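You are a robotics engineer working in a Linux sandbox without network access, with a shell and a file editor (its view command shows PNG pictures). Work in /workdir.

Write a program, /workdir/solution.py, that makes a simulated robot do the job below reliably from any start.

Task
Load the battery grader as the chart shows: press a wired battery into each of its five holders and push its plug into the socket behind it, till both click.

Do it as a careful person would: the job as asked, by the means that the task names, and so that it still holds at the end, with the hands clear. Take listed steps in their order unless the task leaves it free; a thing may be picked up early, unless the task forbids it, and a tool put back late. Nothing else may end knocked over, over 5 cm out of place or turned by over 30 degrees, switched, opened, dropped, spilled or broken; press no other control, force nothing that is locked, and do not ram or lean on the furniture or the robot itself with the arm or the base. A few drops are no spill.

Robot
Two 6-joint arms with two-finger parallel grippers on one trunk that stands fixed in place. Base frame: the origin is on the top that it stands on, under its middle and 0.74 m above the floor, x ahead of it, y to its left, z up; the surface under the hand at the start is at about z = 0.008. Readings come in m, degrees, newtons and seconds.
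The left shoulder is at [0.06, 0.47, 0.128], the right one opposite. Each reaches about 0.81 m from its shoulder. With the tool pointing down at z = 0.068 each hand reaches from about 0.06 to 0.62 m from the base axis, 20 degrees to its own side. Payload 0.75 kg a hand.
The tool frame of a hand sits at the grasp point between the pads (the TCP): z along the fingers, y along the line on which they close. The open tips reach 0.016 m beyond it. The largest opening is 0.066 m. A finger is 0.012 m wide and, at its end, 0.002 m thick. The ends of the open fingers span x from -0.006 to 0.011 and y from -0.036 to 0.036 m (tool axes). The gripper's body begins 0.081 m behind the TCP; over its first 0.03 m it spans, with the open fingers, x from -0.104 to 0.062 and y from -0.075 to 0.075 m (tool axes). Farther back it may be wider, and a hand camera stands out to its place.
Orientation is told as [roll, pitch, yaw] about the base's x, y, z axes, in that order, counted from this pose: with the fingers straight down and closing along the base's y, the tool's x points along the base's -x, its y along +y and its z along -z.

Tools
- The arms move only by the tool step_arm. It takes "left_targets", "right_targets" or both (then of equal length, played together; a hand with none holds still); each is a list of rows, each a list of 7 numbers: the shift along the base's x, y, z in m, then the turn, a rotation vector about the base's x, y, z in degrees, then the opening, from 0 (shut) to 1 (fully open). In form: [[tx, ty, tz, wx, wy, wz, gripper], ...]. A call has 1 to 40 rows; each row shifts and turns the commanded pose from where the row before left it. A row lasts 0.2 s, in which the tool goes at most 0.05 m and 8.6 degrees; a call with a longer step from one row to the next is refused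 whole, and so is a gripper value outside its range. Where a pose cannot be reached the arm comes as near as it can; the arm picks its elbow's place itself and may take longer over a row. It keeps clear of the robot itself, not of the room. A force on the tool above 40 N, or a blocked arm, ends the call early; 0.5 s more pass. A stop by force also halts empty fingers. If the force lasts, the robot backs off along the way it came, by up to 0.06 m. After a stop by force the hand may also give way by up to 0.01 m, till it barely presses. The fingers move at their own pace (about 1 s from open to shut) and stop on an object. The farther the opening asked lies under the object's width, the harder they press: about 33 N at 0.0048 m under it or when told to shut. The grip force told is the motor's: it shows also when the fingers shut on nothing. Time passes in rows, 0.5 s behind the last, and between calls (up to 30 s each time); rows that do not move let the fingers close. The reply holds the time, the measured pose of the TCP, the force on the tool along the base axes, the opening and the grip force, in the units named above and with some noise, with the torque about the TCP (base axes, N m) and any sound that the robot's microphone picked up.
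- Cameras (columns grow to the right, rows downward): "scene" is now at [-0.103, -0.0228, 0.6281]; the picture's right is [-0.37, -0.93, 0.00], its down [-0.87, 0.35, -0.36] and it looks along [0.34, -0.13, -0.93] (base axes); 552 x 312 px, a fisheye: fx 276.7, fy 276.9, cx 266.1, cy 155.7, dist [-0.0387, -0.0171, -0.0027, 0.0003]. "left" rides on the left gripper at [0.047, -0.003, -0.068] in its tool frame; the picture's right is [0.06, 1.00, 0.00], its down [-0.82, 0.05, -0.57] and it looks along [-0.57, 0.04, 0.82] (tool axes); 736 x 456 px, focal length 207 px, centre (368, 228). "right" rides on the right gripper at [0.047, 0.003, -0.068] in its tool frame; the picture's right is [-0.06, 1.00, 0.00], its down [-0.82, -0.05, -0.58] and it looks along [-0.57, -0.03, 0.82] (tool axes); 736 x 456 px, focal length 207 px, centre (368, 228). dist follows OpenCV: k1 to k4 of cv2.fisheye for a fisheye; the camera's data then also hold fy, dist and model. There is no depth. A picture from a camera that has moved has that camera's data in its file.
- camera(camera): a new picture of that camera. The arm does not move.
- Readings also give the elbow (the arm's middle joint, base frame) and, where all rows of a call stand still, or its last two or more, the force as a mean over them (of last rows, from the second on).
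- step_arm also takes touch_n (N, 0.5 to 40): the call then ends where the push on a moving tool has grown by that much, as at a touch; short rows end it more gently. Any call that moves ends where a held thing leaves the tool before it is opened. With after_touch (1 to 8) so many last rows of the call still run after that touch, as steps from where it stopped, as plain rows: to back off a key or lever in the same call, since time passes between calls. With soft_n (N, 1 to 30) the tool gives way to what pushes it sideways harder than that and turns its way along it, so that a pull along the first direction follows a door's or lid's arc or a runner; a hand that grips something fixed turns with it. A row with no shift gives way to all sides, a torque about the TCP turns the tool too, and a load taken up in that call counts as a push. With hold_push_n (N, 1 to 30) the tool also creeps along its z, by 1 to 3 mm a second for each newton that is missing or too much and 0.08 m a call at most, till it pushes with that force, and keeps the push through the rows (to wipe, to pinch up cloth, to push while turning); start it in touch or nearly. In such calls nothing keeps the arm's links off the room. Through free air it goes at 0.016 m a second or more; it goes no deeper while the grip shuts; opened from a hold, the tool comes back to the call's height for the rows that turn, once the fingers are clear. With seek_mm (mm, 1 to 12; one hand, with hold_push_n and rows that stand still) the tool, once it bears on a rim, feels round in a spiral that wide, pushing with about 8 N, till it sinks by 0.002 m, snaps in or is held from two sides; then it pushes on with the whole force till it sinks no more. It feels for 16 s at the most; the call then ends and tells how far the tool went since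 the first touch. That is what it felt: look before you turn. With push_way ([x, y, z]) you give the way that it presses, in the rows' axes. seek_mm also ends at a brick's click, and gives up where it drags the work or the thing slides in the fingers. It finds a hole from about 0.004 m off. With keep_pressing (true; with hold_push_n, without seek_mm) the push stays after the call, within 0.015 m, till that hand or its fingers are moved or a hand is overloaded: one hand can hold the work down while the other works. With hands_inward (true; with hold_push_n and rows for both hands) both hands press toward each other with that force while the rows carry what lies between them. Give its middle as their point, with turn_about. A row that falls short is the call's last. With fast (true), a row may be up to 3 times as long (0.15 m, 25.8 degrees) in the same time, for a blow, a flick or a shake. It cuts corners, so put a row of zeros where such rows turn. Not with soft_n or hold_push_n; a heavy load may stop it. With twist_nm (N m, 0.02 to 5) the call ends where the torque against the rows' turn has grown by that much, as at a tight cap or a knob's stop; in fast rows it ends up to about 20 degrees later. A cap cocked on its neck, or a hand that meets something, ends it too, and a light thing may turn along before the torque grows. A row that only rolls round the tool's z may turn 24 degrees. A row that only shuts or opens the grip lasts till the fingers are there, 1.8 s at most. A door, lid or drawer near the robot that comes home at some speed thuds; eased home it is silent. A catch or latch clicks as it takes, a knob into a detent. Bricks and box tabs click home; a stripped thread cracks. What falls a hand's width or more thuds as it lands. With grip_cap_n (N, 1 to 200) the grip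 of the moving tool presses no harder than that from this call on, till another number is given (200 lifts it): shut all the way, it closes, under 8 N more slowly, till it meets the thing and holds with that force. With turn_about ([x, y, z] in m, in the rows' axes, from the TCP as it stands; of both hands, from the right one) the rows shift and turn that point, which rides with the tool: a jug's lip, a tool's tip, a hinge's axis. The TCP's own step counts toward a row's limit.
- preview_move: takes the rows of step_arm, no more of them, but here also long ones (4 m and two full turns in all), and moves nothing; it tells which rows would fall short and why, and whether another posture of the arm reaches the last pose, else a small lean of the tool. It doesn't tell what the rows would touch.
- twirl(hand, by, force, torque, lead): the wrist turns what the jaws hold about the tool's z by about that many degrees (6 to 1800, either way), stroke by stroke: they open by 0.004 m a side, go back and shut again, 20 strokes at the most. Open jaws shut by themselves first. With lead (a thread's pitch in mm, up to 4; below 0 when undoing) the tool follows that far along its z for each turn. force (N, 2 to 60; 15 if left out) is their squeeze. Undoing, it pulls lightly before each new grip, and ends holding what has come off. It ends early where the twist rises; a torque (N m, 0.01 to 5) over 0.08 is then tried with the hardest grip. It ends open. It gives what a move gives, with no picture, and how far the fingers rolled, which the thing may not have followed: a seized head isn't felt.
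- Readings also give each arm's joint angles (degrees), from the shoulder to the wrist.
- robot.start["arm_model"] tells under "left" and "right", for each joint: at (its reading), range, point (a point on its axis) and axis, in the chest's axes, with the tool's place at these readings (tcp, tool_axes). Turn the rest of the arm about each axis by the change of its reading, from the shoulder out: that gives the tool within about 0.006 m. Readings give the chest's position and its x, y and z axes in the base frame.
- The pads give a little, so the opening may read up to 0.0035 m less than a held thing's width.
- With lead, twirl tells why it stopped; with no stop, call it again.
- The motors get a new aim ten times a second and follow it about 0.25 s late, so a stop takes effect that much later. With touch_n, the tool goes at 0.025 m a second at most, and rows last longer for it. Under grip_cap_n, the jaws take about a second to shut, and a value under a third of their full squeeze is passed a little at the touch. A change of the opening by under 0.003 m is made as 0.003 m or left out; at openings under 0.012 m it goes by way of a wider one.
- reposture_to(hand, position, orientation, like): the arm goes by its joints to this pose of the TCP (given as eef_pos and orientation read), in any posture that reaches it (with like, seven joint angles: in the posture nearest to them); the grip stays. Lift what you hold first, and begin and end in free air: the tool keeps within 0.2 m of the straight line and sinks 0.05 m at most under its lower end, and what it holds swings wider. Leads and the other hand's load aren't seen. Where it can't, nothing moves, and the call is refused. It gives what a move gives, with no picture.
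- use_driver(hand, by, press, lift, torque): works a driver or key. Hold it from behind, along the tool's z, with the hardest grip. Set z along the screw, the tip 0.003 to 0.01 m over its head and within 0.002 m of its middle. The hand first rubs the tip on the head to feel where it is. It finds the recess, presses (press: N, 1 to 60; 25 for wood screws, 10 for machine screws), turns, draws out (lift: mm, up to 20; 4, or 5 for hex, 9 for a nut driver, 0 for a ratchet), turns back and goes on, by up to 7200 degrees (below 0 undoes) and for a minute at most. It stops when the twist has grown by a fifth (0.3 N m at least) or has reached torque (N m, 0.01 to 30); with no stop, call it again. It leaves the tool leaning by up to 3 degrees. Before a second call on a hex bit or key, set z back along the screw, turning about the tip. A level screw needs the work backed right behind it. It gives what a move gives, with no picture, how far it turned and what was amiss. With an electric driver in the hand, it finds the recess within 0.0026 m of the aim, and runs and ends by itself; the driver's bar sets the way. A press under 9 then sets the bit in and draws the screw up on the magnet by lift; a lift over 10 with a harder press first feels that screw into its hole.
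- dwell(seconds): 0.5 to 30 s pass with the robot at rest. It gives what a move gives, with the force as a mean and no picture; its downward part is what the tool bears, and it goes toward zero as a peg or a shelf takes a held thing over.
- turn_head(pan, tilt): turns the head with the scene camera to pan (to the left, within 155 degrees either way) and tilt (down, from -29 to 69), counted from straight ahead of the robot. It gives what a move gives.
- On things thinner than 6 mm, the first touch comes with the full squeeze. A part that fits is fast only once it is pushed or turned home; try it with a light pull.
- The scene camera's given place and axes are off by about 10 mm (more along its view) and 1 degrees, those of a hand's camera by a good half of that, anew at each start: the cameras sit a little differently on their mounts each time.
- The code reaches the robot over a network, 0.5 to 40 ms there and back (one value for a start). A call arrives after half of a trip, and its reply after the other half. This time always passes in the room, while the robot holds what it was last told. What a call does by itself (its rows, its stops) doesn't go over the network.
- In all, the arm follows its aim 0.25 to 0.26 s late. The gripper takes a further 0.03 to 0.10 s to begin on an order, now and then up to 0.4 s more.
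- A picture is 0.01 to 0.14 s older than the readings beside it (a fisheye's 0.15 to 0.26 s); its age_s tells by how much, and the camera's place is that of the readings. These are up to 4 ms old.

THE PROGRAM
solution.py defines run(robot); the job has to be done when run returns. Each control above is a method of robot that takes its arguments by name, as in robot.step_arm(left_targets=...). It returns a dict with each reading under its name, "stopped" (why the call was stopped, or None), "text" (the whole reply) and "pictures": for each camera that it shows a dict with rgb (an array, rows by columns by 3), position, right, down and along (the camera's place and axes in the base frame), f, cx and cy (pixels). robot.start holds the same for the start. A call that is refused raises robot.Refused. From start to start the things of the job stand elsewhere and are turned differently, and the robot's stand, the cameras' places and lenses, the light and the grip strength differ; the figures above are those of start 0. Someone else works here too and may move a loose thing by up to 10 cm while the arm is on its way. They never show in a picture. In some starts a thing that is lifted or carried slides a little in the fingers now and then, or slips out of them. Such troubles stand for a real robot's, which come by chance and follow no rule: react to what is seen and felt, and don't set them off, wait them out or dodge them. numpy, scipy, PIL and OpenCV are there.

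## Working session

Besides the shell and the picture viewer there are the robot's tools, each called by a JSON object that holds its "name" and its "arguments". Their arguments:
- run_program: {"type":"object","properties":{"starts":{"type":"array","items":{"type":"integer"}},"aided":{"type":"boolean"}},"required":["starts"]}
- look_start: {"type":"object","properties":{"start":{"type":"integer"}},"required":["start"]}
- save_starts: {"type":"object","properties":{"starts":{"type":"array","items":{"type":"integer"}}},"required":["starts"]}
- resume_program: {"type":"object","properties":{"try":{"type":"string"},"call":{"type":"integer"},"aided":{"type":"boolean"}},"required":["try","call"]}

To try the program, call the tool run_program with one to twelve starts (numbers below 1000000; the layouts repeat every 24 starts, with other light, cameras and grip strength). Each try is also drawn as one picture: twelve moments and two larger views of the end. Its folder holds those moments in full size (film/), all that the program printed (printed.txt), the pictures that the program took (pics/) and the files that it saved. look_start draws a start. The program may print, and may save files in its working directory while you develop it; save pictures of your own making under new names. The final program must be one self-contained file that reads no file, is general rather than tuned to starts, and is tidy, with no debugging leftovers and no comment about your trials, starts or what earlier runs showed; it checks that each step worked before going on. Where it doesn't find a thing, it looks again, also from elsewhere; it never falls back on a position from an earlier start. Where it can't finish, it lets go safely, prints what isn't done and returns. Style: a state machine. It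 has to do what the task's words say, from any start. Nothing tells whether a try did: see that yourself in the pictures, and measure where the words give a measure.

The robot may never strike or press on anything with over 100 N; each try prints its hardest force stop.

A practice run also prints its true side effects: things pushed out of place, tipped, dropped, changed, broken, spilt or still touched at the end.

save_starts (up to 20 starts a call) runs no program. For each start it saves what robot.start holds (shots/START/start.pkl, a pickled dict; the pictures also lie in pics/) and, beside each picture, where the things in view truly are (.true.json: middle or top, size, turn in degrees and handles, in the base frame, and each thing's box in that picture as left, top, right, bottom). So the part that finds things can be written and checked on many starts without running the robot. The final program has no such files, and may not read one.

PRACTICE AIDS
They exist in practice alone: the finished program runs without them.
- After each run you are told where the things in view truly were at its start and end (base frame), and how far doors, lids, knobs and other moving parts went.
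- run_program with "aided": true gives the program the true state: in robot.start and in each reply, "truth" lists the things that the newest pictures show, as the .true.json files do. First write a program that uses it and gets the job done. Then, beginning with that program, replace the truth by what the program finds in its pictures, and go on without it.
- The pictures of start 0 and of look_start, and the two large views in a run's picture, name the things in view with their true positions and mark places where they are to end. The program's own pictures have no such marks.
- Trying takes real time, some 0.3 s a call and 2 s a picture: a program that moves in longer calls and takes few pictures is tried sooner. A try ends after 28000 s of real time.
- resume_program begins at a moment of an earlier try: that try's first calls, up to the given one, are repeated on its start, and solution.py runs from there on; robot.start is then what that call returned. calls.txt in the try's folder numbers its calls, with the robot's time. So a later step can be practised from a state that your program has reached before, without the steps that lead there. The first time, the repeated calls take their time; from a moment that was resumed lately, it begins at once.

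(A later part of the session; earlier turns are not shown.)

```bash
cd /workdir; wc -l src/*.py dev/*.py | tail -60; cat src/e_job.py
```

```text
   175 src/a_head.py
   288 src/b_vision.py
    81 src/b_wlead.py
   141 src/b_xplug.py
   422 src/c_arm.py
   736 src/e_job.py
    25 dev/base.py
    44 dev/drv.py
    10 dev/dshow.py
    17 dev/e1.py
    24 dev/e10.py
    43 dev/e11.py
     8 dev/e12.py
    26 dev/e2.py
    29 dev/e3.py
    12 dev/e4.py
    16 dev/e5.py
    48 dev/e6.py
    16 dev/e7.py
    11 dev/e8.py
    26 dev/e9.py
     5 dev/emb.py
     8 dev/ends.py
    86 dev/fit0.py
    48 dev/fit1.py
    54 dev/fit2.py
    30 dev/fit3.py
    13 dev/geo.py
    25 dev/lib.py
    15 dev/mont.py
     8 dev/mv.py
    20 dev/odd.py
    13 dev/off.py
    48 dev/p1.py
    52 dev/p2.py
     3 dev/res.py
    30 dev/sim_settle.py
     8 dev/sub.py
    16 dev/t1.py
    14 dev/t10.py
    13 dev/t11.py
    33 dev/t12.py
     9 dev/t2.py
    31 dev/t3.py
    10 dev/t4.py
    11 dev/t5.py
    21 dev/t6.py
    14 dev/t7.py
    15 dev/t8.py
    15 dev/t9.py
    12 dev/v1.py
    12 dev/v2.py
     9 dev/v3.py
     9 dev/v4.py
    12 dev/v5.py
    18 dev/v6.py
    47 dev/x_common.py
    27 dev/x_dev.py
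  3012 total

# ---------------------------------------------------------------------------- the job

State = Enum("State", "FIND_GRADER CALIBRATE PLAN SURVEY INSPECT CHOOSE FETCH PICK_CELL CARRY_CELL PRESS_CELL CHECK_CELL "
                      "FIND_PLUG RELAY PICK_PLUG CARRY_PLUG TOUCH_PANEL PUSH_PLUG CHECK_PLUG MEND FINISH")
SIDES = {"left": 1, "right": -1}
CHANNELS = (0, 1, 4, 3, 2)
TRIES = 8
TRAVEL_Z = 0.16
LIFT = 0.19
CELL_HOLD = (0.002, 0, -0.003)
CELL_GRIP, PLUG_GRIP = (0.014, 0.021), (0.009, 0.0135)
# Forces of the pushes. A battery that does not click is slid to and fro, off the holder's end walls.
CELL_FORCES = np.array([(ahead, 0, -down) for down, ahead in (
    (0, 0), (0, 0), (3, 0), (7, 0), (11, 0), (15, 0), (20, 0), (16, 12), (21, 12), (16, -12), (21, -12), (25, 0), (31, 0))])
TOUCH_FORCES = np.outer((0, 0, 0, 0, 1, 2, 3), AHEAD)
PLUG_FORCES = np.outer((0, 0, 1, 3, 6, 10, 13, 16, 19, 22, 34), AHEAD)
MENDING_N = (0, 3, 7, 11, 15, 19, 23, 27)
# The battery's way down: how far behind and over its seat it is, and its pitch in degrees.
LAYING = ((0.055, 0.18, 15), (0.055, 0.15, 15), (0.028, 0.125, 15), (0.003, 0.085, 10), (-0.003, 0.045, 0), (0, 0.025, 0))
# The fingertips' way that lays down a battery which hangs by its lead: how far ahead and how high they are.
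TOWING = ((0, 0.235), (0, 0.2), (0.06, 0.165), (0.125, 0.1), (0.18, 0.04), (0.205, 0.025), (0.24, 0.022))
# Where to look at a place from: the fingertips' x and y from it and their height, yaw and tilt in degrees.
HIGH = ((0.10, 0.05, 0.15, 0, 10), (0.05, -0.05, 0.15, 0, 5))
STEEP = ((0.0, -0.04, 0.11, 0, 5), (0.045, 0, 0.11, 0, -5), (0.0, 0.04, 0.11, 0, 5))
OVERHEAD = ((0.04, -0.015, 0.11, 0, -5), (0.04, 0.015, 0.11, 0, -5))
SLANT = ((-0.06, -0.025, 0.12, 22, 20), (-0.07, 0, 0.14, 0, 12), (-0.06, 0.025, 0.12, -22, 20))


class Setback(Exception):
    """A step that did not work."""


def need(condition, trouble):
    if not condition:
        raise Setback(trouble)


def squared(held):
    """A held thing's pose in the tool frame, once the pads have centred and squared it."""
    x = unit(held[:3, 0] * (1, 0, 1))
    y = np.array([0, np.sign(held[1, 1]), 0])
    return pose(np.stack([x, y, np.cross(x, y)], axis=1), held[:3, 3] * (1, 0, 1))


def plug_hold(plug, angles):
    """The deepest hold on a plug, in its frame, that keeps the gripper clear; None if there is none."""
    plug = shifted(plug, z=sinking(apply(plug, PLUG_CORNERS)))
    holds = (tip_pose((x * MM, 0, z * MM), *angles) for z, x in product((-4.5, -3, -1.5, 0), (9, 7)))
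    return next((hold for hold in holds if is_clear(plug @ hold, 0.021) and is_clear(drawn_back(plug @ hold, 0.02), 0.03)), None)


def plug_grasps(plug):
    """The ways to take a plug so that it can be pushed home, the best first: its pose, either side up, and the tool's angles on it."""
    ways = []
    for face, *angles in product((plug, rolled(plug, np.pi)), (0, 15, -15, 28, -28), (30, 38, 22, 45), (0, 12, -12, 24, -24)):
        lean = np.arccos(-(face @ tip_pose((0, 0, 0), *np.multiply(angles, DEG)))[2, 2]) / DEG
        hold = plug_hold(face, np.multiply(angles, DEG)) if lean < 72 else None
        if hold is not None:
            cost = np.abs(np.subtract(angles, (0, 30, 0))) @ (0.12, 0.2, 0.17) + max(lean - 55, 0) / 5 + apply(hold, TIP)[2] / MM
            ways.append((cost, face, np.multiply(angles, DEG)))
    return [way[1:] for way in sorted(ways, key=lambda way: way[0])]


def pinches(piece, twist):
    """The tool poses that pinch a piece of lead and keep the gripper clear, the best first."""
    place = piece[:3, 3] + (0, 0, sinking(piece[None, :3, 3] - (0, 0, 1.5 * MM)))
    pitch = np.clip(np.arcsin(piece[2, 0]), -15 * DEG, 40 * DEG)
    for tilt, roll in product((pitch, pitch + 20 * DEG, 0), (twist, 0, 25 * DEG, -25 * DEG)):
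        tools = (drawn_back(tip_pose(place, heading(piece), tilt, roll), -depth * MM) for depth in (5, 3, 1.3))
        tool = next((tool for tool in tools if is_clear(tool, 0.014) and is_clear(drawn_back(tool, 0.02), 0.02)), None)
        if tool is not None:
            yield tool


class Battery:
    """A battery: where the survey saw it and, once it is inspected, its pose and its lead."""

    def __init__(self, spot, side):
        self.spot, self.side, self.inspected = spot, side, False
        self.pose = self.lead = self.views = None

    def tail(self):
        """Where its lead ends, in its own frame."""
        return apply(inv(self.pose), self.lead[-1])

    def curled(self):
        """Whether its plug lies anywhere but straight ahead of it."""
        return np.linalg.norm(self.tail()[:2] - (0.17, 0)) > 0.035

    def tucked(self):
        """Whether its lead runs back so close to it that the holder would trap the lead."""
        x, y, z = apply(inv(self.pose), self.lead[3:]).T
        return np.any((np.abs(x) < CELL_HALF - 0.005) & (np.hypot(y, z) < 0.015) & (z < 0.004))

    def lies_under(self, other):
        """Whether lifting this one would drag the other: of two crossed leads, the shorter arm is on top."""
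        for one, two, lead_low in ((self, other, True), (other, self, False)):
            local = apply(inv(two.pose), one.lead[2:])
            over = (np.abs(local[:, 0]) < CELL_HALF) & (np.abs(local[:, 1]) < CELL_R / 2)
            if over.any():
                return (local[over, 2].mean() < CELL_R / 2) == lead_low
        gaps = np.linalg.norm(self.lead[:, None, :2] - other.lead[:, :2], axis=2)
        mine, theirs = np.unravel_index(np.argmin(gaps), gaps.shape)
        return gaps.min() < 0.005 and theirs < mine


class Job:
    """The state machine: each state's method does one step, checks it, and names the next state."""

    def __init__(self, robot):
        self.robot = robot
        self.hands = {side: Hand(robot, side) for side in SIDES}
        self.hand = self.hands["left"]
        self.scene_fix = None
        self.loose, self.seated, self.plugged, self.checked = [], {}, set(), set()
        self.battery = self.channel = self.plug = self.lead = self.views = self.held = self.mending = None
        self.goal, self.failures, self.bad_spots = "setup", Counter(), []
        self.touches = 0

    # Getting about.

    def rise(self, hand, height=TRAVEL_Z):
        if hand.tip()[2] < height - 0.02:
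            hand.move(shifted(hand.tool(), z=height - hand.tip()[2]))

    def park(self, hand):
        """Take a hand out of the other's way and out of the scene camera's view."""
        place = apply(hand.stand, (0.28, 0.47 * SIDES[hand.side], 0.2))
        if np.linalg.norm(hand.tip() - place) > 0.03:
            self.rise(hand)
            hand.opening = FULL_OPENING
            hand.move(tip_pose(place))

    def take(self, hand):
        """Go on with this hand."""
        for other in self.hands.values():
            if other is not hand:
                self.park(other)
        self.hand = hand

    def hands_for(self, thing):
        """Both hands, the one that is nearer to a thing first."""
        return sorted(self.hands.values(), key=lambda hand: hand.stretch(tip_pose(thing[:3, 3])))

    def come_near(self, hand, tool, opening, onward):
        """Bring a hand close to a grasp, if it can reach that and go on from there."""
        self.take(hand)
        self.rise(hand, 0.13)
        before = drawn_back(tool, 0.02)
        above = shifted(before, z=max(0.03, 0.12 - apply(before, TIP)[2]))
        hand.opening = opening
        if not hand.reaches(above, tool, *onward):
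            return False
        need(hand.move(above, shifted(before, z=0.015)) and hand.move(before, pace=0.015), "the hand's way is blocked")
        return True

    def pinch_lead(self, hands, views, lead, routes, twist=0.0):
        """Pinch a lead as near to its plug as there is room and reach, lift it, and give a route to carry it along."""
        for (length, piece), hand in product(lone_pieces(views, lead), hands):
            for tool in pinches(piece, twist):
                route = next((route for route in routes(tool, length) if hand.can_link([tool] + route)), None)
                if route is not None and self.come_near(hand, tool, 0.02, route):
                    note("pinch", round(length, 3), pp(piece), (tool_angles(tool) / DEG).round(), (tool_angles(route[-1]) / DEG).round())
                    hand.find_grader(hand.look())
                    hand.opening = 0.015
                    need(hand.settle(drawn_back(tool, 0.005), 1.5 * MM, 4), "the fingers do not get to the lead")
                    hand.send([hand.stepped(hand.command, 0.008 * tool[:3, 2])] * 2)
                    hand.grip(0)
                    need(hand.move(route[0], pace=0.012), "the lead is caught")
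                    view = hand.look()
                    keep("pinched", hand.tool(), [view])
                    return route[1:]
        raise Setback("there is no room for the fingers at the lead")

    def holds(self, widths):
        return self.hand.opening == 0 and widths[0] < self.hand.value("width") < widths[1]

    def release(self, opening):
        self.hand.grip(opening)
        self.hand.move(drawn_back(self.hand.tool(), 0.03), pace=0.015)

    # Looking.

    def scene(self, pan):
        """A picture of the scene camera, with the camera's place as the robot tells it."""
        self.robot.turn_head(pan=pan, tilt=68)
        view = View(self.robot.camera(camera="scene")["pictures"]["scene"])
        view.camera = view.told
        return view

    def look_at(self, place, stations):
        """Pictures of a place from those of the stations that the hand gets to."""
        self.rise(self.hand, 0.13)
        self.hand.opening = FULL_OPENING
        views = [self.hand.look_from(tip_pose((place[0] + x, place[1] + y, z), yaw * DEG, tilt * DEG))
                 for x, y, z, yaw, tilt in stations]
        return [view for view in views if view is not None]

    def new_spots(self, view, known):
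        """The loose batteries in a picture that are not among the known ones."""
        taken = known + [seat_pose(channel) for channel in self.seated]
        cells = find_cells(view, (-0.08, 0), (0.33, 0.66), 2 * MM)
        return [cell for cell in cells if abs(apply(inv(self.hand.stand), cell[:3, 3])[1]) < 0.6
                and all(distance(cell, other) > 0.018 for other in taken)]

    def see_cell(self, view, guess, radius, heights):
        """The pose of the battery that lies nearest to a guess, or None."""
        fits = []
        for height in heights:
            cells = find_cells(view, guess[:2, 3], (radius + 0.04,) * 2, 1.5 * MM, height)
            if cells:
                cell = min(cells, key=lambda cell: distance(cell, guess))
                cell = cell if cell[:3, 0] @ guess[:3, 0] > 0 else reversed_pose(cell)
                spread = [1e-4, (3 if height < 0.015 else 12) * DEG, 10 * DEG, 0.005, 0.005, 0.005]
                fits.append(Fit(view, cell_outline, view.camera, cell, spread, (8, 5, 3, 2)))
        best = max(fits, key=lambda fit: fit.count, default=None)
        return best.pose if best and best.count >= 25 else None

    def follow_lead(self, views, cell):
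        """The traces of a battery's lead. Adds pictures while in doubt."""
        for index in (4, 18, None):
            traces = trace_lead(views, cell)
            lead, score = traces[0]
            unseen = sum(view.shows(lead) for view in views) < 2
            note("lead", len(views), round(score, 2), unseen.sum(), apply(inv(cell), lead[-1]).round(3))
            if index is None or score > 0.2 and unseen.sum() < 3:
                return traces
            views += self.look_at(lead[unseen].mean(axis=0) if unseen.sum() >= 3 and score > 0 else lead[index], STEEP)

    def see_held_cell(self):
        """Find how the battery now lies in the hand."""
        hand = self.hand
        need(self.holds(CELL_GRIP), "the battery has slipped out")
        view = hand.look()
        hand.find_grader(view)
        spread = [1e-4, 3 * DEG, 1.5 * DEG, 0.005, 0.001, 0.003]
        fits = [Fit(view, cell_outline, hand.mount, self.held @ pose(None, (x, 0, 0)), spread, (12, 6, 3, 2))
                for x in (0, -0.008, 0.008)]
        fit = max(fits, key=lambda fit: fit.count)
        note("held cell", pp(inv(self.held) @ fit.pose), [f.count for f in fits])
        need(fit.count >= 25, "the battery is not seen between the fingers")
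        self.held = fit.pose

    def fit_held_plug(self):
        """A fit of the plug in the hand."""
        hand = self.hand
        need(self.holds(PLUG_GRIP), "the plug has slipped out")
        view = hand.look()
        hand.find_grader(view)
        spread = [1 * DEG, 4 * DEG, 1 * DEG, 1 * MM, 0.5 * MM, 1.5 * MM]
        guesses = [pitched(self.held, pitch * DEG) @ pose(None, (0, 0, z * MM)) for z, pitch in product((0, 2.5, -2.5), (0, 8, -8))]
        fits = [Fit(view, held_plug_outline, hand.mount, guess, spread, (5, 3, 2), PLUG_BODY.mean(axis=0)) for guess in guesses]
        fit = max(fits, key=lambda fit: fit.count // 3)
        note("held plug", pp(inv(self.held) @ fit.pose), np.bincount(fit.matched[:, 9].astype(int), minlength=5), "at", pp(inv(socket_pose(self.channel)) @ hand.tool() @ fit.pose))
        keep("held", hand.tool() @ fit.pose, [view])
        need(fit.count >= 9, "the plug is not seen between the fingers")
        return fit

    # Setting up.

    def find_grader(self):
        for hand in self.hands.values():
            self.park(hand)
        for pan in (0, 20, -20):
            view = self.scene(pan)
            row = find_holder_row(view, (0.28, 0), (0.3, 0.4))
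            if row is not None:
                self.scene_fix = righted(view.told, row) @ inv(view.told)
                for hand in self.hands.values():
                    hand.stand = inv(flat_pose((*row[0], 0), row[1]))
                return State.CALIBRATE
        raise Setback("the grader is not in sight")
< truncated lines 334-526 >
...def carry_cell(self):
        hand = self.hand
        path = self.laying_path(hand.tool(), self.held)
        for poses, pace in ((path[:1], 0.012), (path[1:2], 0.025), (path[2:], 0.015)):
            need(hand.move(*poses, pace=pace), "the way to the holder is blocked")
            need(self.holds(CELL_GRIP), "the battery has slipped out")
        return State.PRESS_CELL

    def press_cell(self):
        hand, seat = self.hand, shifted(seat_pose(self.channel), x=1 * MM)  # the arm swings back as it presses
        for _ in range(2):
            self.see_held_cell()
            hand.move(shifted(self.holding(seat, self.held), z=0.024), pace=0.015)
            self.see_held_cell()
            target, middle = self.holding(seat, self.held), self.held[:3, 3]
            need(hand.approach(shifted(target, z=0.012), middle, DOWN, 0.008), "the battery does not get over its holder")
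            if hand.press(target, middle, DOWN, CELL_FORCES):
                self.seated[self.channel] = self.battery
                self.failures["battery"] = 0
                self.release(0.03)
                return State.PLAN
            self.failures["holder", self.channel] += 1
            hand.move(shifted(target, z=0.03), pace=0.015)
        raise Setback("the battery did not click into its holder")

    def check_cell(self):
        """See that a battery is still in its holder, and down at both ends."""
        self.channel = self.goal
        seat = seat_pose(self.channel)
        self.take(self.hands_for(seat)[0])
        views = self.look_at(seat[:3, 3], STEEP[::2])
        need(views, "the holder cannot be looked at")
        spread = [1e-4, 10 * DEG, 0.3 * DEG, 2 * MM, 0.2 * MM, 5 * MM]
        fits = [Fit(view, cell_outline, view.camera, seat, spread, (12, 6, 3, 2)) for view in views]
        cell = nudged(seat, np.mean([fit.step for fit in fits], axis=0))
        rise = cell[2, 3] + abs(cell[2, 0]) * CELL_HALF - seat[2, 3]
        note("seat", pp(inv(seat) @ cell), [fit.count for fit in fits], round(rise / MM, 1))
        if max(fit.count for fit in fits) < 32 or distance(cell, seat) > 4 * MM:
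            del self.seated[self.channel]
            raise Setback("the battery has left its holder")
        if rise > 3.5 * MM:
            self.mending = self.holding(cell, inv(tip_pose(CELL_HOLD, 0, 15 * DEG))), 0.028, DOWN
            return State.MEND
        return State.CHECK_PLUG if self.channel in self.plugged else State.FIND_PLUG

    # The plugs.

    def swing(self, tool, point, length, end):
        """Tool poses that lift a held point of the lead and swing it round the lead's root, unwinding it, to over `end`."""
        root = apply(seat_pose(self.channel), CELL_HALF * AHEAD)
        start, ways = apply(tool, point) - root, np.diff(self.lead[:int(length / LEAD_STEP):3], axis=0)
        angles, final = tool_angles(tool), tool_angles(end)
        angles[0] = np.unwrap(np.r_[0, np.arctan2(ways[:, 1], ways[:, 0]), angles[0]])[-1]
        passed = np.vstack([AHEAD, self.lead[3:int(length / LEAD_STEP)] - root, start])
        bearing = np.unwrap(np.arctan2(passed[:, 1], passed[:, 0]))[-1]
        height = min(0.055, 0.6 * length)
        radii = np.minimum(np.linalg.norm([apply(end, point)[:2] - root[:2], start[:2]], axis=1), np.sqrt((0.85 * length) ** 2 - height ** 2))
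        path = [shifted(tool, *(-0.006 * unit(start[:2])), 0.012)]
        for t in np.linspace(1, 0, int(max(abs(angles[0]), abs(bearing)) / 0.5) + 2):
            turn = tip_pose(root, *(final + t * (angles - final)))[:3, :3]
            place = root + rot((0, 0, t * bearing)) @ (np.interp(t, (0, 1), radii), 0, height)
            path.append(pose(turn, place - turn @ point))
        return path + [end]

    def plugging_path(self, plug, held):
        """Tool poses that bring a plug to the front of its socket.

        From the top of the grader it comes in a little askew, so that the lead bows away from the middle.
        """
        y, side = CHANNEL_Y[self.channel], 1 if self.channel < 3 else -1
        front = flat_pose((0.078, y, 0.04), 0)
        if plug[0, 3] > PANEL_X - 0.01 and plug[2, 3] > TOP_Z and plug[0, 0] > 0.5:
            way = [shifted(plug, -0.006, 0, 0.012)] + [pitched(flat_pose((x, y + side * 0.008, z), -side * 20 * DEG), pitch * DEG)
                                                       for x, z, pitch in ((0.125, 0.078, 15), (0.082, 0.07, 5))]
        else:
            return self.swing(plug @ inv(held), held[:3, 3], LEAD_LENGTH, front @ inv(held))
        return [frame @ inv(held) for frame in way + [front]]

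    def find_plug(self):
        """Follow a seated battery's lead to its plug."""
        seat, home = seat_pose(self.channel), socket_pose(self.channel)
        self.take(self.hands_for(home)[0])
        curled = self.seated[self.channel].tail()[0] < 0.12
        self.views = self.look_at((0.05, seat[1, 3]), STEEP) if curled else self.look_at((0.15, seat[1, 3]), SLANT)
        need(len(self.views) > 1, "the lead cannot be looked at")
        for stations in (None, STEEP, SLANT):
            if stations:
                self.views += self.look_at(self.lead[-1], stations)
            traces = self.follow_lead(self.views, seat)
            need(traces[0][1] > 0.1, "the lead cannot be followed")
            self.plug, score, self.lead = locate_plug(self.views, traces)
            note("plug", len(self.views), pp(self.plug), round(score))
            keep("plug", self.plug, self.views)
            if np.linalg.norm(apply(self.plug, NOSE_TIP) - apply(home, PLUG_NOSE[0] * AHEAD)) < 4 * MM and self.plug[0, 0] > 0.95:
                return State.CHECK_PLUG
            if score > (65 if stations is None else 50) and belongs(self.views, self.plug, self.lead):
                return State.RELAY if self.failures[self.goal] % 3 == 2 else State.PICK_PLUG
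        self.plug, self.lead = None, traces[0][0]
        return State.RELAY

    def relay(self):
        """Lay a lead whose plug cannot be taken straight ahead, up to the top of the grader, and roll the plug flat."""
        root = apply(seat_pose(self.channel), CELL_HALF * AHEAD)
        twist = 0 if self.plug is None else np.arctan(self.plug[2, 1] / (self.plug[2, 2] + 1e-9)) / 2

        def routes(tool, length):
            for share, height, tilt in product((2, 1, 0), (0.048, 0.06), (20, 0, 35)):
                place = root + 0.88 * length * unit(np.array([0.11, 0, height]))
                route = self.swing(tool, TIP - (0, 0, 0.005), length, tip_pose(place, 0, tilt * DEG, tool_angles(tool)[2] - share * twist))
                if all(is_clear(tool, 0.012) for tool in route[1:]):
                    yield route

        route = self.pinch_lead(self.hands_for(socket_pose(self.channel)), self.views, self.lead, routes, twist)
        need(self.hand.move(*route[:-1], pace=0.012) and self.hand.move(route[-1], pace=0.008), "the lead is caught")
        self.failures[self.goal] += 1
        self.release(0.024)
        return State.CHECK_CELL if self.failures[self.goal] < TRIES else State.PLAN

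    def pick_plug(self):
        home = socket_pose(self.channel)
        for (plug, angles), hand in product(plug_grasps(self.plug), self.hands_for(home)):
            hold = plug_hold(plug, angles)
            grasp, held = plug @ hold, squared(inv(hold))
            path = self.plugging_path(grasp @ held, held)
            if (hand.can_link([grasp] + path + [home @ inv(held)]) and all(is_clear(tool, 0.012) for tool in path[1:])
                    and self.come_near(hand, grasp, 0.03, path)):
                break
        else:
            return State.RELAY
        for gap in (0.008, 0):
            view = hand.look()
            hand.find_grader(view)
            seen, score = fit_plug(sights_of([view], (2, 1.3, 0.8)), plug, np.r_[[5 * DEG] * 3, [1.5 * MM] * 3])
            note("pregrasp", pp(seen), round(score), (angles / DEG).round(), (apply(hold, TIP) / MM).round(1))
            keep("pregrasp", seen, [view])
            need(score > 12, "the plug is no longer where it was")
            plug, hand.opening = seen, 0.022
            deeper = plug_hold(plug, angles)
            hold = hold if deeper is None else deeper
            hand.settle(drawn_back(plug @ hold, gap), 1 * MM, 4)
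        hand.grip(0)
        note("width", hand.value("width"))
        need(self.holds(PLUG_GRIP), "the fingers missed the plug")
        self.held = squared(inv(hand.tool()) @ plug)
        return State.CARRY_PLUG

    def carry_plug(self):
        hand = self.hand
        *over, front = self.plugging_path(hand.tool() @ self.held, self.held)
        need(hand.move(*over, pace=0.012) and hand.settle(over[-1], 4 * MM, 3) and hand.move(front, pace=0.012),
             "the way to the socket is blocked")
        self.held, self.touches = self.fit_held_plug().pose, 0
        return State.TOUCH_PANEL

    def nose_at(self, depth, height=0):
        """The tool pose that has the plug's nose that deep in the panel and that far over the socket's middle."""
        return shifted(socket_pose(self.channel), x=PLUG_BODY[1, 0] - NOSE_TIP[0] + depth, z=height) @ inv(self.held)

    def touch_panel(self):
        """A picture tells only along which ray the plug's tip lies; a light touch over the socket tells how far.

        The tip counts as seen only before the plain yellow between the hole and the mark's upper edge.
        """
        hand, nose = self.hand, apply(self.held, NOSE_TIP)
        self.touches += 1
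        need(self.touches < 5, "the plug does not click into its socket")
        need(hand.approach(self.nose_at(-0.003, 0.0047), nose, AHEAD, 0.010), "the plug does not get to the panel")
        hand.press(self.nose_at(0.005, 0.0047), nose, AHEAD, TOUCH_FORCES, stay=True)
        fit = self.fit_held_plug()
        on_yellow = np.count_nonzero(fit.matched[:, 9] == SHADED_YELLOW) >= 8
        held = fit.pose if on_yellow else pitched(self.held, 6 * DEG)
        eye, edge = apply(hand.tool(), hand.mount[:3, 3]), apply(hand.tool() @ held, PLUG_NOSE[1] * (1, 0, 1))
        shift = (edge - eye) * (PANEL_X - edge[0]) / (edge - eye)[0]
        note("touch", (shift / MM).round(1), round(((edge + shift)[2] - SOCKET_Z) / MM, 1))
        self.held = shifted(held, *(hand.tool()[:3, :3].T @ shift))
        hand.relax()
        need(np.linalg.norm(shift) < 0.007, "the plug does not touch the panel where it should")
        need(is_clear(self.nose_at(0.004), 0.011), "the fingers hold the plug too near to its nose")
        return State.PUSH_PLUG if on_yellow and (edge + shift)[2] > SOCKET_Z + 4.4 * MM else State.TOUCH_PANEL

    def push_plug(self):
        hand, nose = self.hand, apply(self.held, NOSE_TIP)
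        need(hand.approach(self.nose_at(-0.001), nose, AHEAD, 0.012), "the plug does not get to its socket")
        if not hand.press(self.nose_at(0.007), nose, AHEAD, PLUG_FORCES):
            hand.move(self.nose_at(-0.012), pace=0.01)
            self.held = self.fit_held_plug().pose
            return State.TOUCH_PANEL
        self.plugged.add(self.channel)
        self.failures[self.goal] = min(self.failures[self.goal], TRIES - 3)
        self.release(0.022)
        return State.PLAN

    def check_plug(self):
        """See from above that a plug is all the way in its socket."""
        home = socket_pose(self.channel)
        views = self.look_at(home[:3, 3], OVERHEAD)
        need(views, "the socket cannot be looked at")
        gap, score = plug_gap(views, home)
        note("gap", gap / MM, round(score), [plug_gap([view], home)[0] / MM for view in views])
        keep("home", home, views)
        self.plugged.discard(self.channel)
        need(score > 8 * len(views), "the plug is not in its socket")
        self.plugged.add(self.channel)
        if gap > 3 * MM:
            self.mending = shifted(home, x=-gap) @ tip_pose((0.007, 0, -0.0045), 0, 30 * DEG), 0.022, AHEAD
            return State.MEND
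        self.checked.add(self.channel)
        return State.PLAN

    # Setbacks, and the end.

    def mend(self):
        """Take hold of a battery or a plug that stands a little out of its place, and press it home."""
        hand, (tool, opening, way) = self.hand, self.mending
        self.checked.clear()
        need(self.come_near(hand, tool, opening, []), "it is out of reach")
        hand.find_grader(hand.look())
        need(hand.settle(tool, 1 * MM, 4), "the fingers do not get around it")
        hand.grip(0)
        hand.press(shifted(hand.tool(), *(0.005 * way)), TIP, way, np.outer(MENDING_N, way))
        self.failures[self.goal] += 1
        self.release(opening)
        return State.PLAN

    def finish(self):
        for hand in self.hands.values():
            self.park(hand)
        for channel in sorted(set(CHANNELS) - self.checked):
            lack = ("has no battery" if channel not in self.seated else "is not plugged in" if channel not in self.plugged
                    else "could not be confirmed by sight")
            print(f"Not done: CH {channel + 1} {lack}.")

    def let_go(self):
        """Set down what the hand holds, a battery on its holder or on the bench and a plug on top of the grader, and draw back."""
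        hand = self.hand
        hand.relax()
        if self.held is not None and self.holds(CELL_GRIP):
            place = self.holding(shifted(seat_pose(self.channel), z=0.008), self.held)
            if np.linalg.norm(apply(place, TIP) - hand.tip()) > 0.04 and self.channel not in self.plugged:
                place = flat_pose((*self.open_strip() + (0.03, 0), CELL_R + 0.001), 0) @ inv(self.held)
                self.rise(hand, LIFT)
                hand.move(*(shifted(place, x=x, z=z) for x, z in ((0.1, LIFT), (0.08, 0.12), (0, 0.02))), pace=0.02)
            hand.settle(place, 1.5 * MM, 3)
        elif self.held is not None and self.holds(PLUG_GRIP):
            y = CHANNEL_Y[self.channel]
            way = [pitched(flat_pose((x, y, z), 0), pitch * DEG) @ inv(self.held)
                   for x, z, pitch in ((0.085, 0.04, 0), (0.09, 0.075, 10), (0.147, 0.074, 20))]
            hand.move(*way, pace=0.012)
            hand.settle(way[-1], 3 * MM, 2)
        elif hand.opening == 0 and self.goal == "battery":
            hand.move(tip_pose((*hand.tip()[:2], ground(hand.tip(), 0.05) + 0.03)), pace=0.015)
        self.release(max(hand.opening, 0.028))
        self.rise(hand)

    def step(self, state):
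        """Run one state, and give the next."""
        try:
            return getattr(self, state.name.lower())()
        except (Setback, self.robot.Refused) as trouble:
            print(f"{state.name}: {trouble}")
            self.failures[self.goal] += 1
            self.let_go()
            if self.goal == "setup":
                return State.FIND_GRADER if self.failures["setup"] < TRIES else State.FINISH
            return State.PLAN


def run(robot):
    job, state = Job(robot), State.FIND_GRADER
    while state is not None:
        state = job.step(state)
```

```bash
cd /workdir; sed -n 255,470p src/e_job.py
```

```text
        note("held plug", pp(inv(self.held) @ fit.pose), np.bincount(fit.matched[:, 9].astype(int), minlength=5), "at", pp(inv(socket_pose(self.channel)) @ hand.tool() @ fit.pose))
        keep("held", hand.tool() @ fit.pose, [view])
        need(fit.count >= 9, "the plug is not seen between the fingers")
        return fit

    # Setting up.

    def find_grader(self):
        for hand in self.hands.values():
            self.park(hand)
        for pan in (0, 20, -20):
            view = self.scene(pan)
            row = find_holder_row(view, (0.28, 0), (0.3, 0.4))
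            if row is not None:
                self.scene_fix = righted(view.told, row) @ inv(view.told)
                for hand in self.hands.values():
                    hand.stand = inv(flat_pose((*row[0], 0), row[1]))
                return State.CALIBRATE
        raise Setback("the grader is not in sight")

    def calibrate(self):
        for hand in self.hands.values():
            side = SIDES[hand.side]
            self.take(hand)
            pictures = [View(self.robot.start["pictures"][hand.side])]
            for x, y, z in ((0.015, 0.10, 0.17), (0.02, 0.06, 0.21), (0.0, 0.13, 0.20), (0.04, 0.08, 0.24)):
                hand.move(tip_pose((x, side * y, z)))
                pictures.append(hand.look())
                if not any(hand.find_mount(view) for view in pictures):
                    continue
                view = pictures[-1]
                view.camera = hand.tool() @ hand.mount
                row = find_holder_row(view, (0, 0), (0.12, 0.25))
                if row is not None and hand.find_grader(view, righted(view.camera, row), (8, 5, 3, 2)):
                    break
            else:
                raise Setback(f"the {hand.side} camera does not find the grader")
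            for place, yaw, tilt in (((0.02, 0.12, 0.08), -0.5, 0.3), ((0, 0.10, 0.06), 0, 0), ((0.06, 0.08, 0.06), 0, 0.6)):
                if hand.move(tip_pose(np.multiply(place, (1, side, 1)), side * yaw, tilt)):
                    hand.find_grader(hand.look(), reaches=(12, 6, 3, 2))
        return State.PLAN

    def plan(self):
        """Batteries come first, then the plugs, those of curled leads before the others, and last a look at each channel."""
        self.held = None
        channels = [channel for channel in CHANNELS if channel in self.seated and self.failures[channel] < TRIES]
        unplugged = [channel for channel in channels if channel not in self.plugged]
        unchecked = [channel for channel in channels if channel not in self.checked]
        if len(self.seated) < len(CHANNELS) and self.failures["battery"] < 2 * TRIES:
            self.goal, self.checked = "battery", set()
            return State.SURVEY
        if unplugged:
            self.goal = min(unplugged, key=lambda channel: (self.failures[channel] // 2, not self.seated[channel].curled()))
            self.checked = set()
        elif unchecked:
            self.goal = min(unchecked)
        else:
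            return State.FINISH
        return State.CHECK_CELL

    # The batteries.

    def survey(self):
        """Find the loose batteries; what is known of one that has not moved is kept."""
        for hand in self.hands.values():
            self.park(hand)
        spots = []
        for pan in (0, 35, -35):
            if len(spots) + len(self.seated) < len(CHANNELS):
                view = self.scene(pan)
                view.camera = self.scene_fix @ view.told
                spots += self.new_spots(view, spots)
        for side, x, y in [(side, x, y) for side in SIDES for x in (-0.1, 0.1) for y in (0.1, 0.35)]:
            if not spots or self.failures["battery"] > 2 and len(spots) + len(self.seated) < len(CHANNELS):
                self.take(self.hands[side])
                for view in self.look_at((x, SIDES[side] * y), ((0, 0, 0.22, 0, 0),)):
                    spots += self.new_spots(view, spots)
        need(spots, "no loose battery is in sight")
        self.loose = [next((known for known in self.loose if distance(known.spot, spot) < 0.005
                            and abs(known.spot[:3, 0] @ spot[:3, 0]) > 0.99), Battery(spot, self.hands_for(spot)[0].side)) for spot in spots]
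        return State.INSPECT

    def inspect(self):
        """Find each new battery's pose, the end from which its lead leaves, and the lead."""
        for battery in sorted(self.loose, key=lambda battery: battery.spot[1, 3]):
            if battery.inspected:
                continue
            self.take(self.hands[battery.side])
            heights = (CELL_R, 0.025, TOP_Z + CELL_R) if ground(battery.spot[:3, 3], 0.04) else (CELL_R,)
            views = self.look_at(battery.spot[:3, 3], HIGH + STEEP)
            cells = (self.see_cell(view, battery.spot, 0.05, heights) for view in views[::-1])
            cell = next((cell for cell in cells if cell is not None), None)
            if cell is None:
                continue
            ends = cell, reversed_pose(cell)
            odds = [root_odds(views, end) for end in ends]
            note("cell", pp(cell), np.round(odds, 2))
            if max(odds) > max(min(odds), 0) + 0.15:
                battery.pose, battery.views = ends[np.argmax(odds)], views
                battery.lead, score = self.follow_lead(views, battery.pose)[0]
                battery.inspected = score > 0.15
                keep("table", battery.pose, views)
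        return State.CHOOSE

    def holder_for_curled(self, battery, free):
        """The holder from which a curled lead puts its plug on the most open ground."""
        def cost(channel):
            place = apply(seat_pose(channel), battery.tail())
            crowd = sum(ground(place, margin) > PLATE_Z for margin in (0.01, 0.02, 0.03, 0.04, 0.05))
            return crowd + 3 * self.failures["holder", channel]
        return min(free, key=cost)

    def troubles_at(self, battery):
        return sum(distance(battery.pose, spot) < 0.02 for spot in self.bad_spots)

    def choose(self):
        """Choose the next battery and its holder: from the top down, from the middle out, curled leads last."""
        known = [battery for battery in self.loose if battery.lead is not None]
        if not known:
            self.loose = []
            raise Setback("no loose battery and its lead can be made out")
        battery = min(known, key=lambda one: (self.troubles_at(one), sum(one.lies_under(two) for two in known if two is not one),
                                              one.curled(), abs(one.pose[1, 3])))
        mates = [other for other in known if other.side == battery.side]
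        free = [channel for channel in sorted(CHANNELS)[::SIDES[battery.side]] if channel not in self.seated][:len(mates)]
        for other in mates:
            if other is not battery and other.curled() and len(free) > 1:
                free.remove(self.holder_for_curled(other, free))
        self.channel = (self.holder_for_curled(battery, free) if battery.curled()
                        else min(free[::-1], key=lambda channel: self.failures["holder", channel] // 3))
        self.battery = battery
        self.loose.remove(battery)
        self.take(self.hands[battery.side])
        note("chose", pp(battery.pose), battery.tail().round(3), "->", self.channel, [(i, j) for i, a in enumerate(known) for j, b in enumerate(known) if a is not b and a.lies_under(b)])
        self.bad_spots.append(battery.pose)
        tries = self.troubles_at(battery)
        return State.FETCH if tries % 3 == 0 or battery.tucked() and tries < 3 else State.PICK_CELL

    def open_strip(self):
        """The near end of a strip of bench beside the grader that is clear of the robot, the chart and the other batteries."""
        hand = self.hand
        others = [apply(other.spot, np.outer((-1, 0, 1), CELL_HALF * AHEAD)) for other in self.loose]
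        others = np.vstack([np.empty((0, 3))] + others + [other.lead for other in self.loose if other.lead is not None])
        shoulder = apply(hand.stand, hand.chain.shoulder)[:2]

        def room(end):
            along, across = (others[:, :2] - end).T
            free = np.min(np.abs(across[np.abs(along - 0.13) < 0.17]), initial=0.05)
            return min(free, np.linalg.norm(end - shoulder) - 0.18, abs(shoulder[1]) + 0.07 - abs(end[1]))

        return max((np.array([x, SIDES[hand.side] * y]) for x, least in ((-0.09, 0.26), (0.04, 0.35))
                    for y in np.arange(least, 0.44, 0.02)), key=room)

    def fetch(self):
        """Lift a battery by its lead, which pulls that straight, and lay it out on open bench."""
        need(self.channel not in self.plugged, "a battery whose plug is in cannot be taken")
        hand, lead = self.hand, self.battery.lead
        x, y = self.open_strip()

        def routes(tool, _):
            start, angles = apply(tool, TIP), tool_angles(tool)
            for share in (1, 0.5, 0):
                yield [tip_pose((*(start + min(t, share) * (lead[0] - start))[:2], z), *(angles + t * ((0, 35 * DEG, 0) - angles)))
                       for t, z in ((0, start[2] + 0.02), (0.5, 0.11), (1, 0.16), (1, TOWING[0][1]))
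                       ] + [tip_pose((x + ahead, y, z), 0, min(3 * z, 35 * DEG)) for ahead, z in TOWING]

        route = self.pinch_lead([hand], self.battery.views, lead, routes)
        need(hand.move(*route, pace=0.012), "the battery is caught")
        self.failures["battery"] += 1
        self.release(0.024)
        return State.SURVEY

    def holding(self, cell, held):
        """The tool pose that has the battery at `cell`, rolled about its axis as far as the reach demands."""
        tools = [cell @ pose(rot((-SIDES[self.hand.side] * roll * DEG, 0, 0))) @ inv(held) for roll in range(0, 45, 3)]
        return next((tool for tool in tools if self.hand.stretch(tool) < 0.95), tools[-1])

    def laying_path(self, grasp, held):
        """Tool poses that lift a battery till its lead hangs free, set its plug on top of the grader and end over the holder.

        A battery whose plug is in already stays low.
        """
        seat = seat_pose(self.channel)
        path = [self.holding(pitched(shifted(seat, x=x, z=z), pitch * DEG), held) for x, z, pitch in LAYING]
        return [shifted(grasp, z=0.04)] + path[-2:] if self.channel in self.plugged else [shifted(grasp, z=LIFT)] + path

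    def pick_cell(self):
        hand, cell = self.hand, self.battery.pose
        self.rise(hand)
        hand.opening = 0.04
        for roll, tilt in product((0, 20, -20), (15, 25, 5, -10)):
            hold = tip_pose(CELL_HOLD, 0, tilt * DEG, roll * DEG)
            grasp, held = cell @ hold, squared(inv(hold))
            if hand.reaches(shifted(grasp, z=0.12), grasp, *self.laying_path(grasp, held), self.holding(seat_pose(self.channel), held)):
                break
        else:
            return State.FETCH
        need(hand.move(shifted(grasp, z=0.12), shifted(grasp, z=0.04)), "the way to the battery is blocked")
        for opening in (0.034, 0.028):
            seen = self.see_cell(hand.look(), cell, 0.02, (cell[2, 3],))
            need(seen is not None and distance(seen, cell) < 0.02 and seen[:3, 0] @ cell[:3, 0] > 0.95,
                 "the battery is no longer where it was")
            cell, hand.opening = seen, opening
            hand.settle(shifted(cell @ hold, z=0.02), 1.5 * MM, 3)
        hand.settle(cell @ hold, 1 * MM, 4)
        need(np.linalg.norm(hand.tip() - apply(cell @ hold, TIP)) < 0.005, "the fingers do not get around the battery")
        hand.grip(0)
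        need(self.holds(CELL_GRIP), "the fingers missed the battery")
        self.held = squared(inv(hand.tool()) @ cell)
        return State.CARRY_CELL

    def carry_cell(self):
        hand = self.hand
        path = self.laying_path(hand.tool(), self.held)
        for poses, pace in ((path[:1], 0.012), (path[1:2], 0.025), (path[2:], 0.015)):
            need(hand.move(*poses, pace=pace), "the way to the holder is blocked")
```

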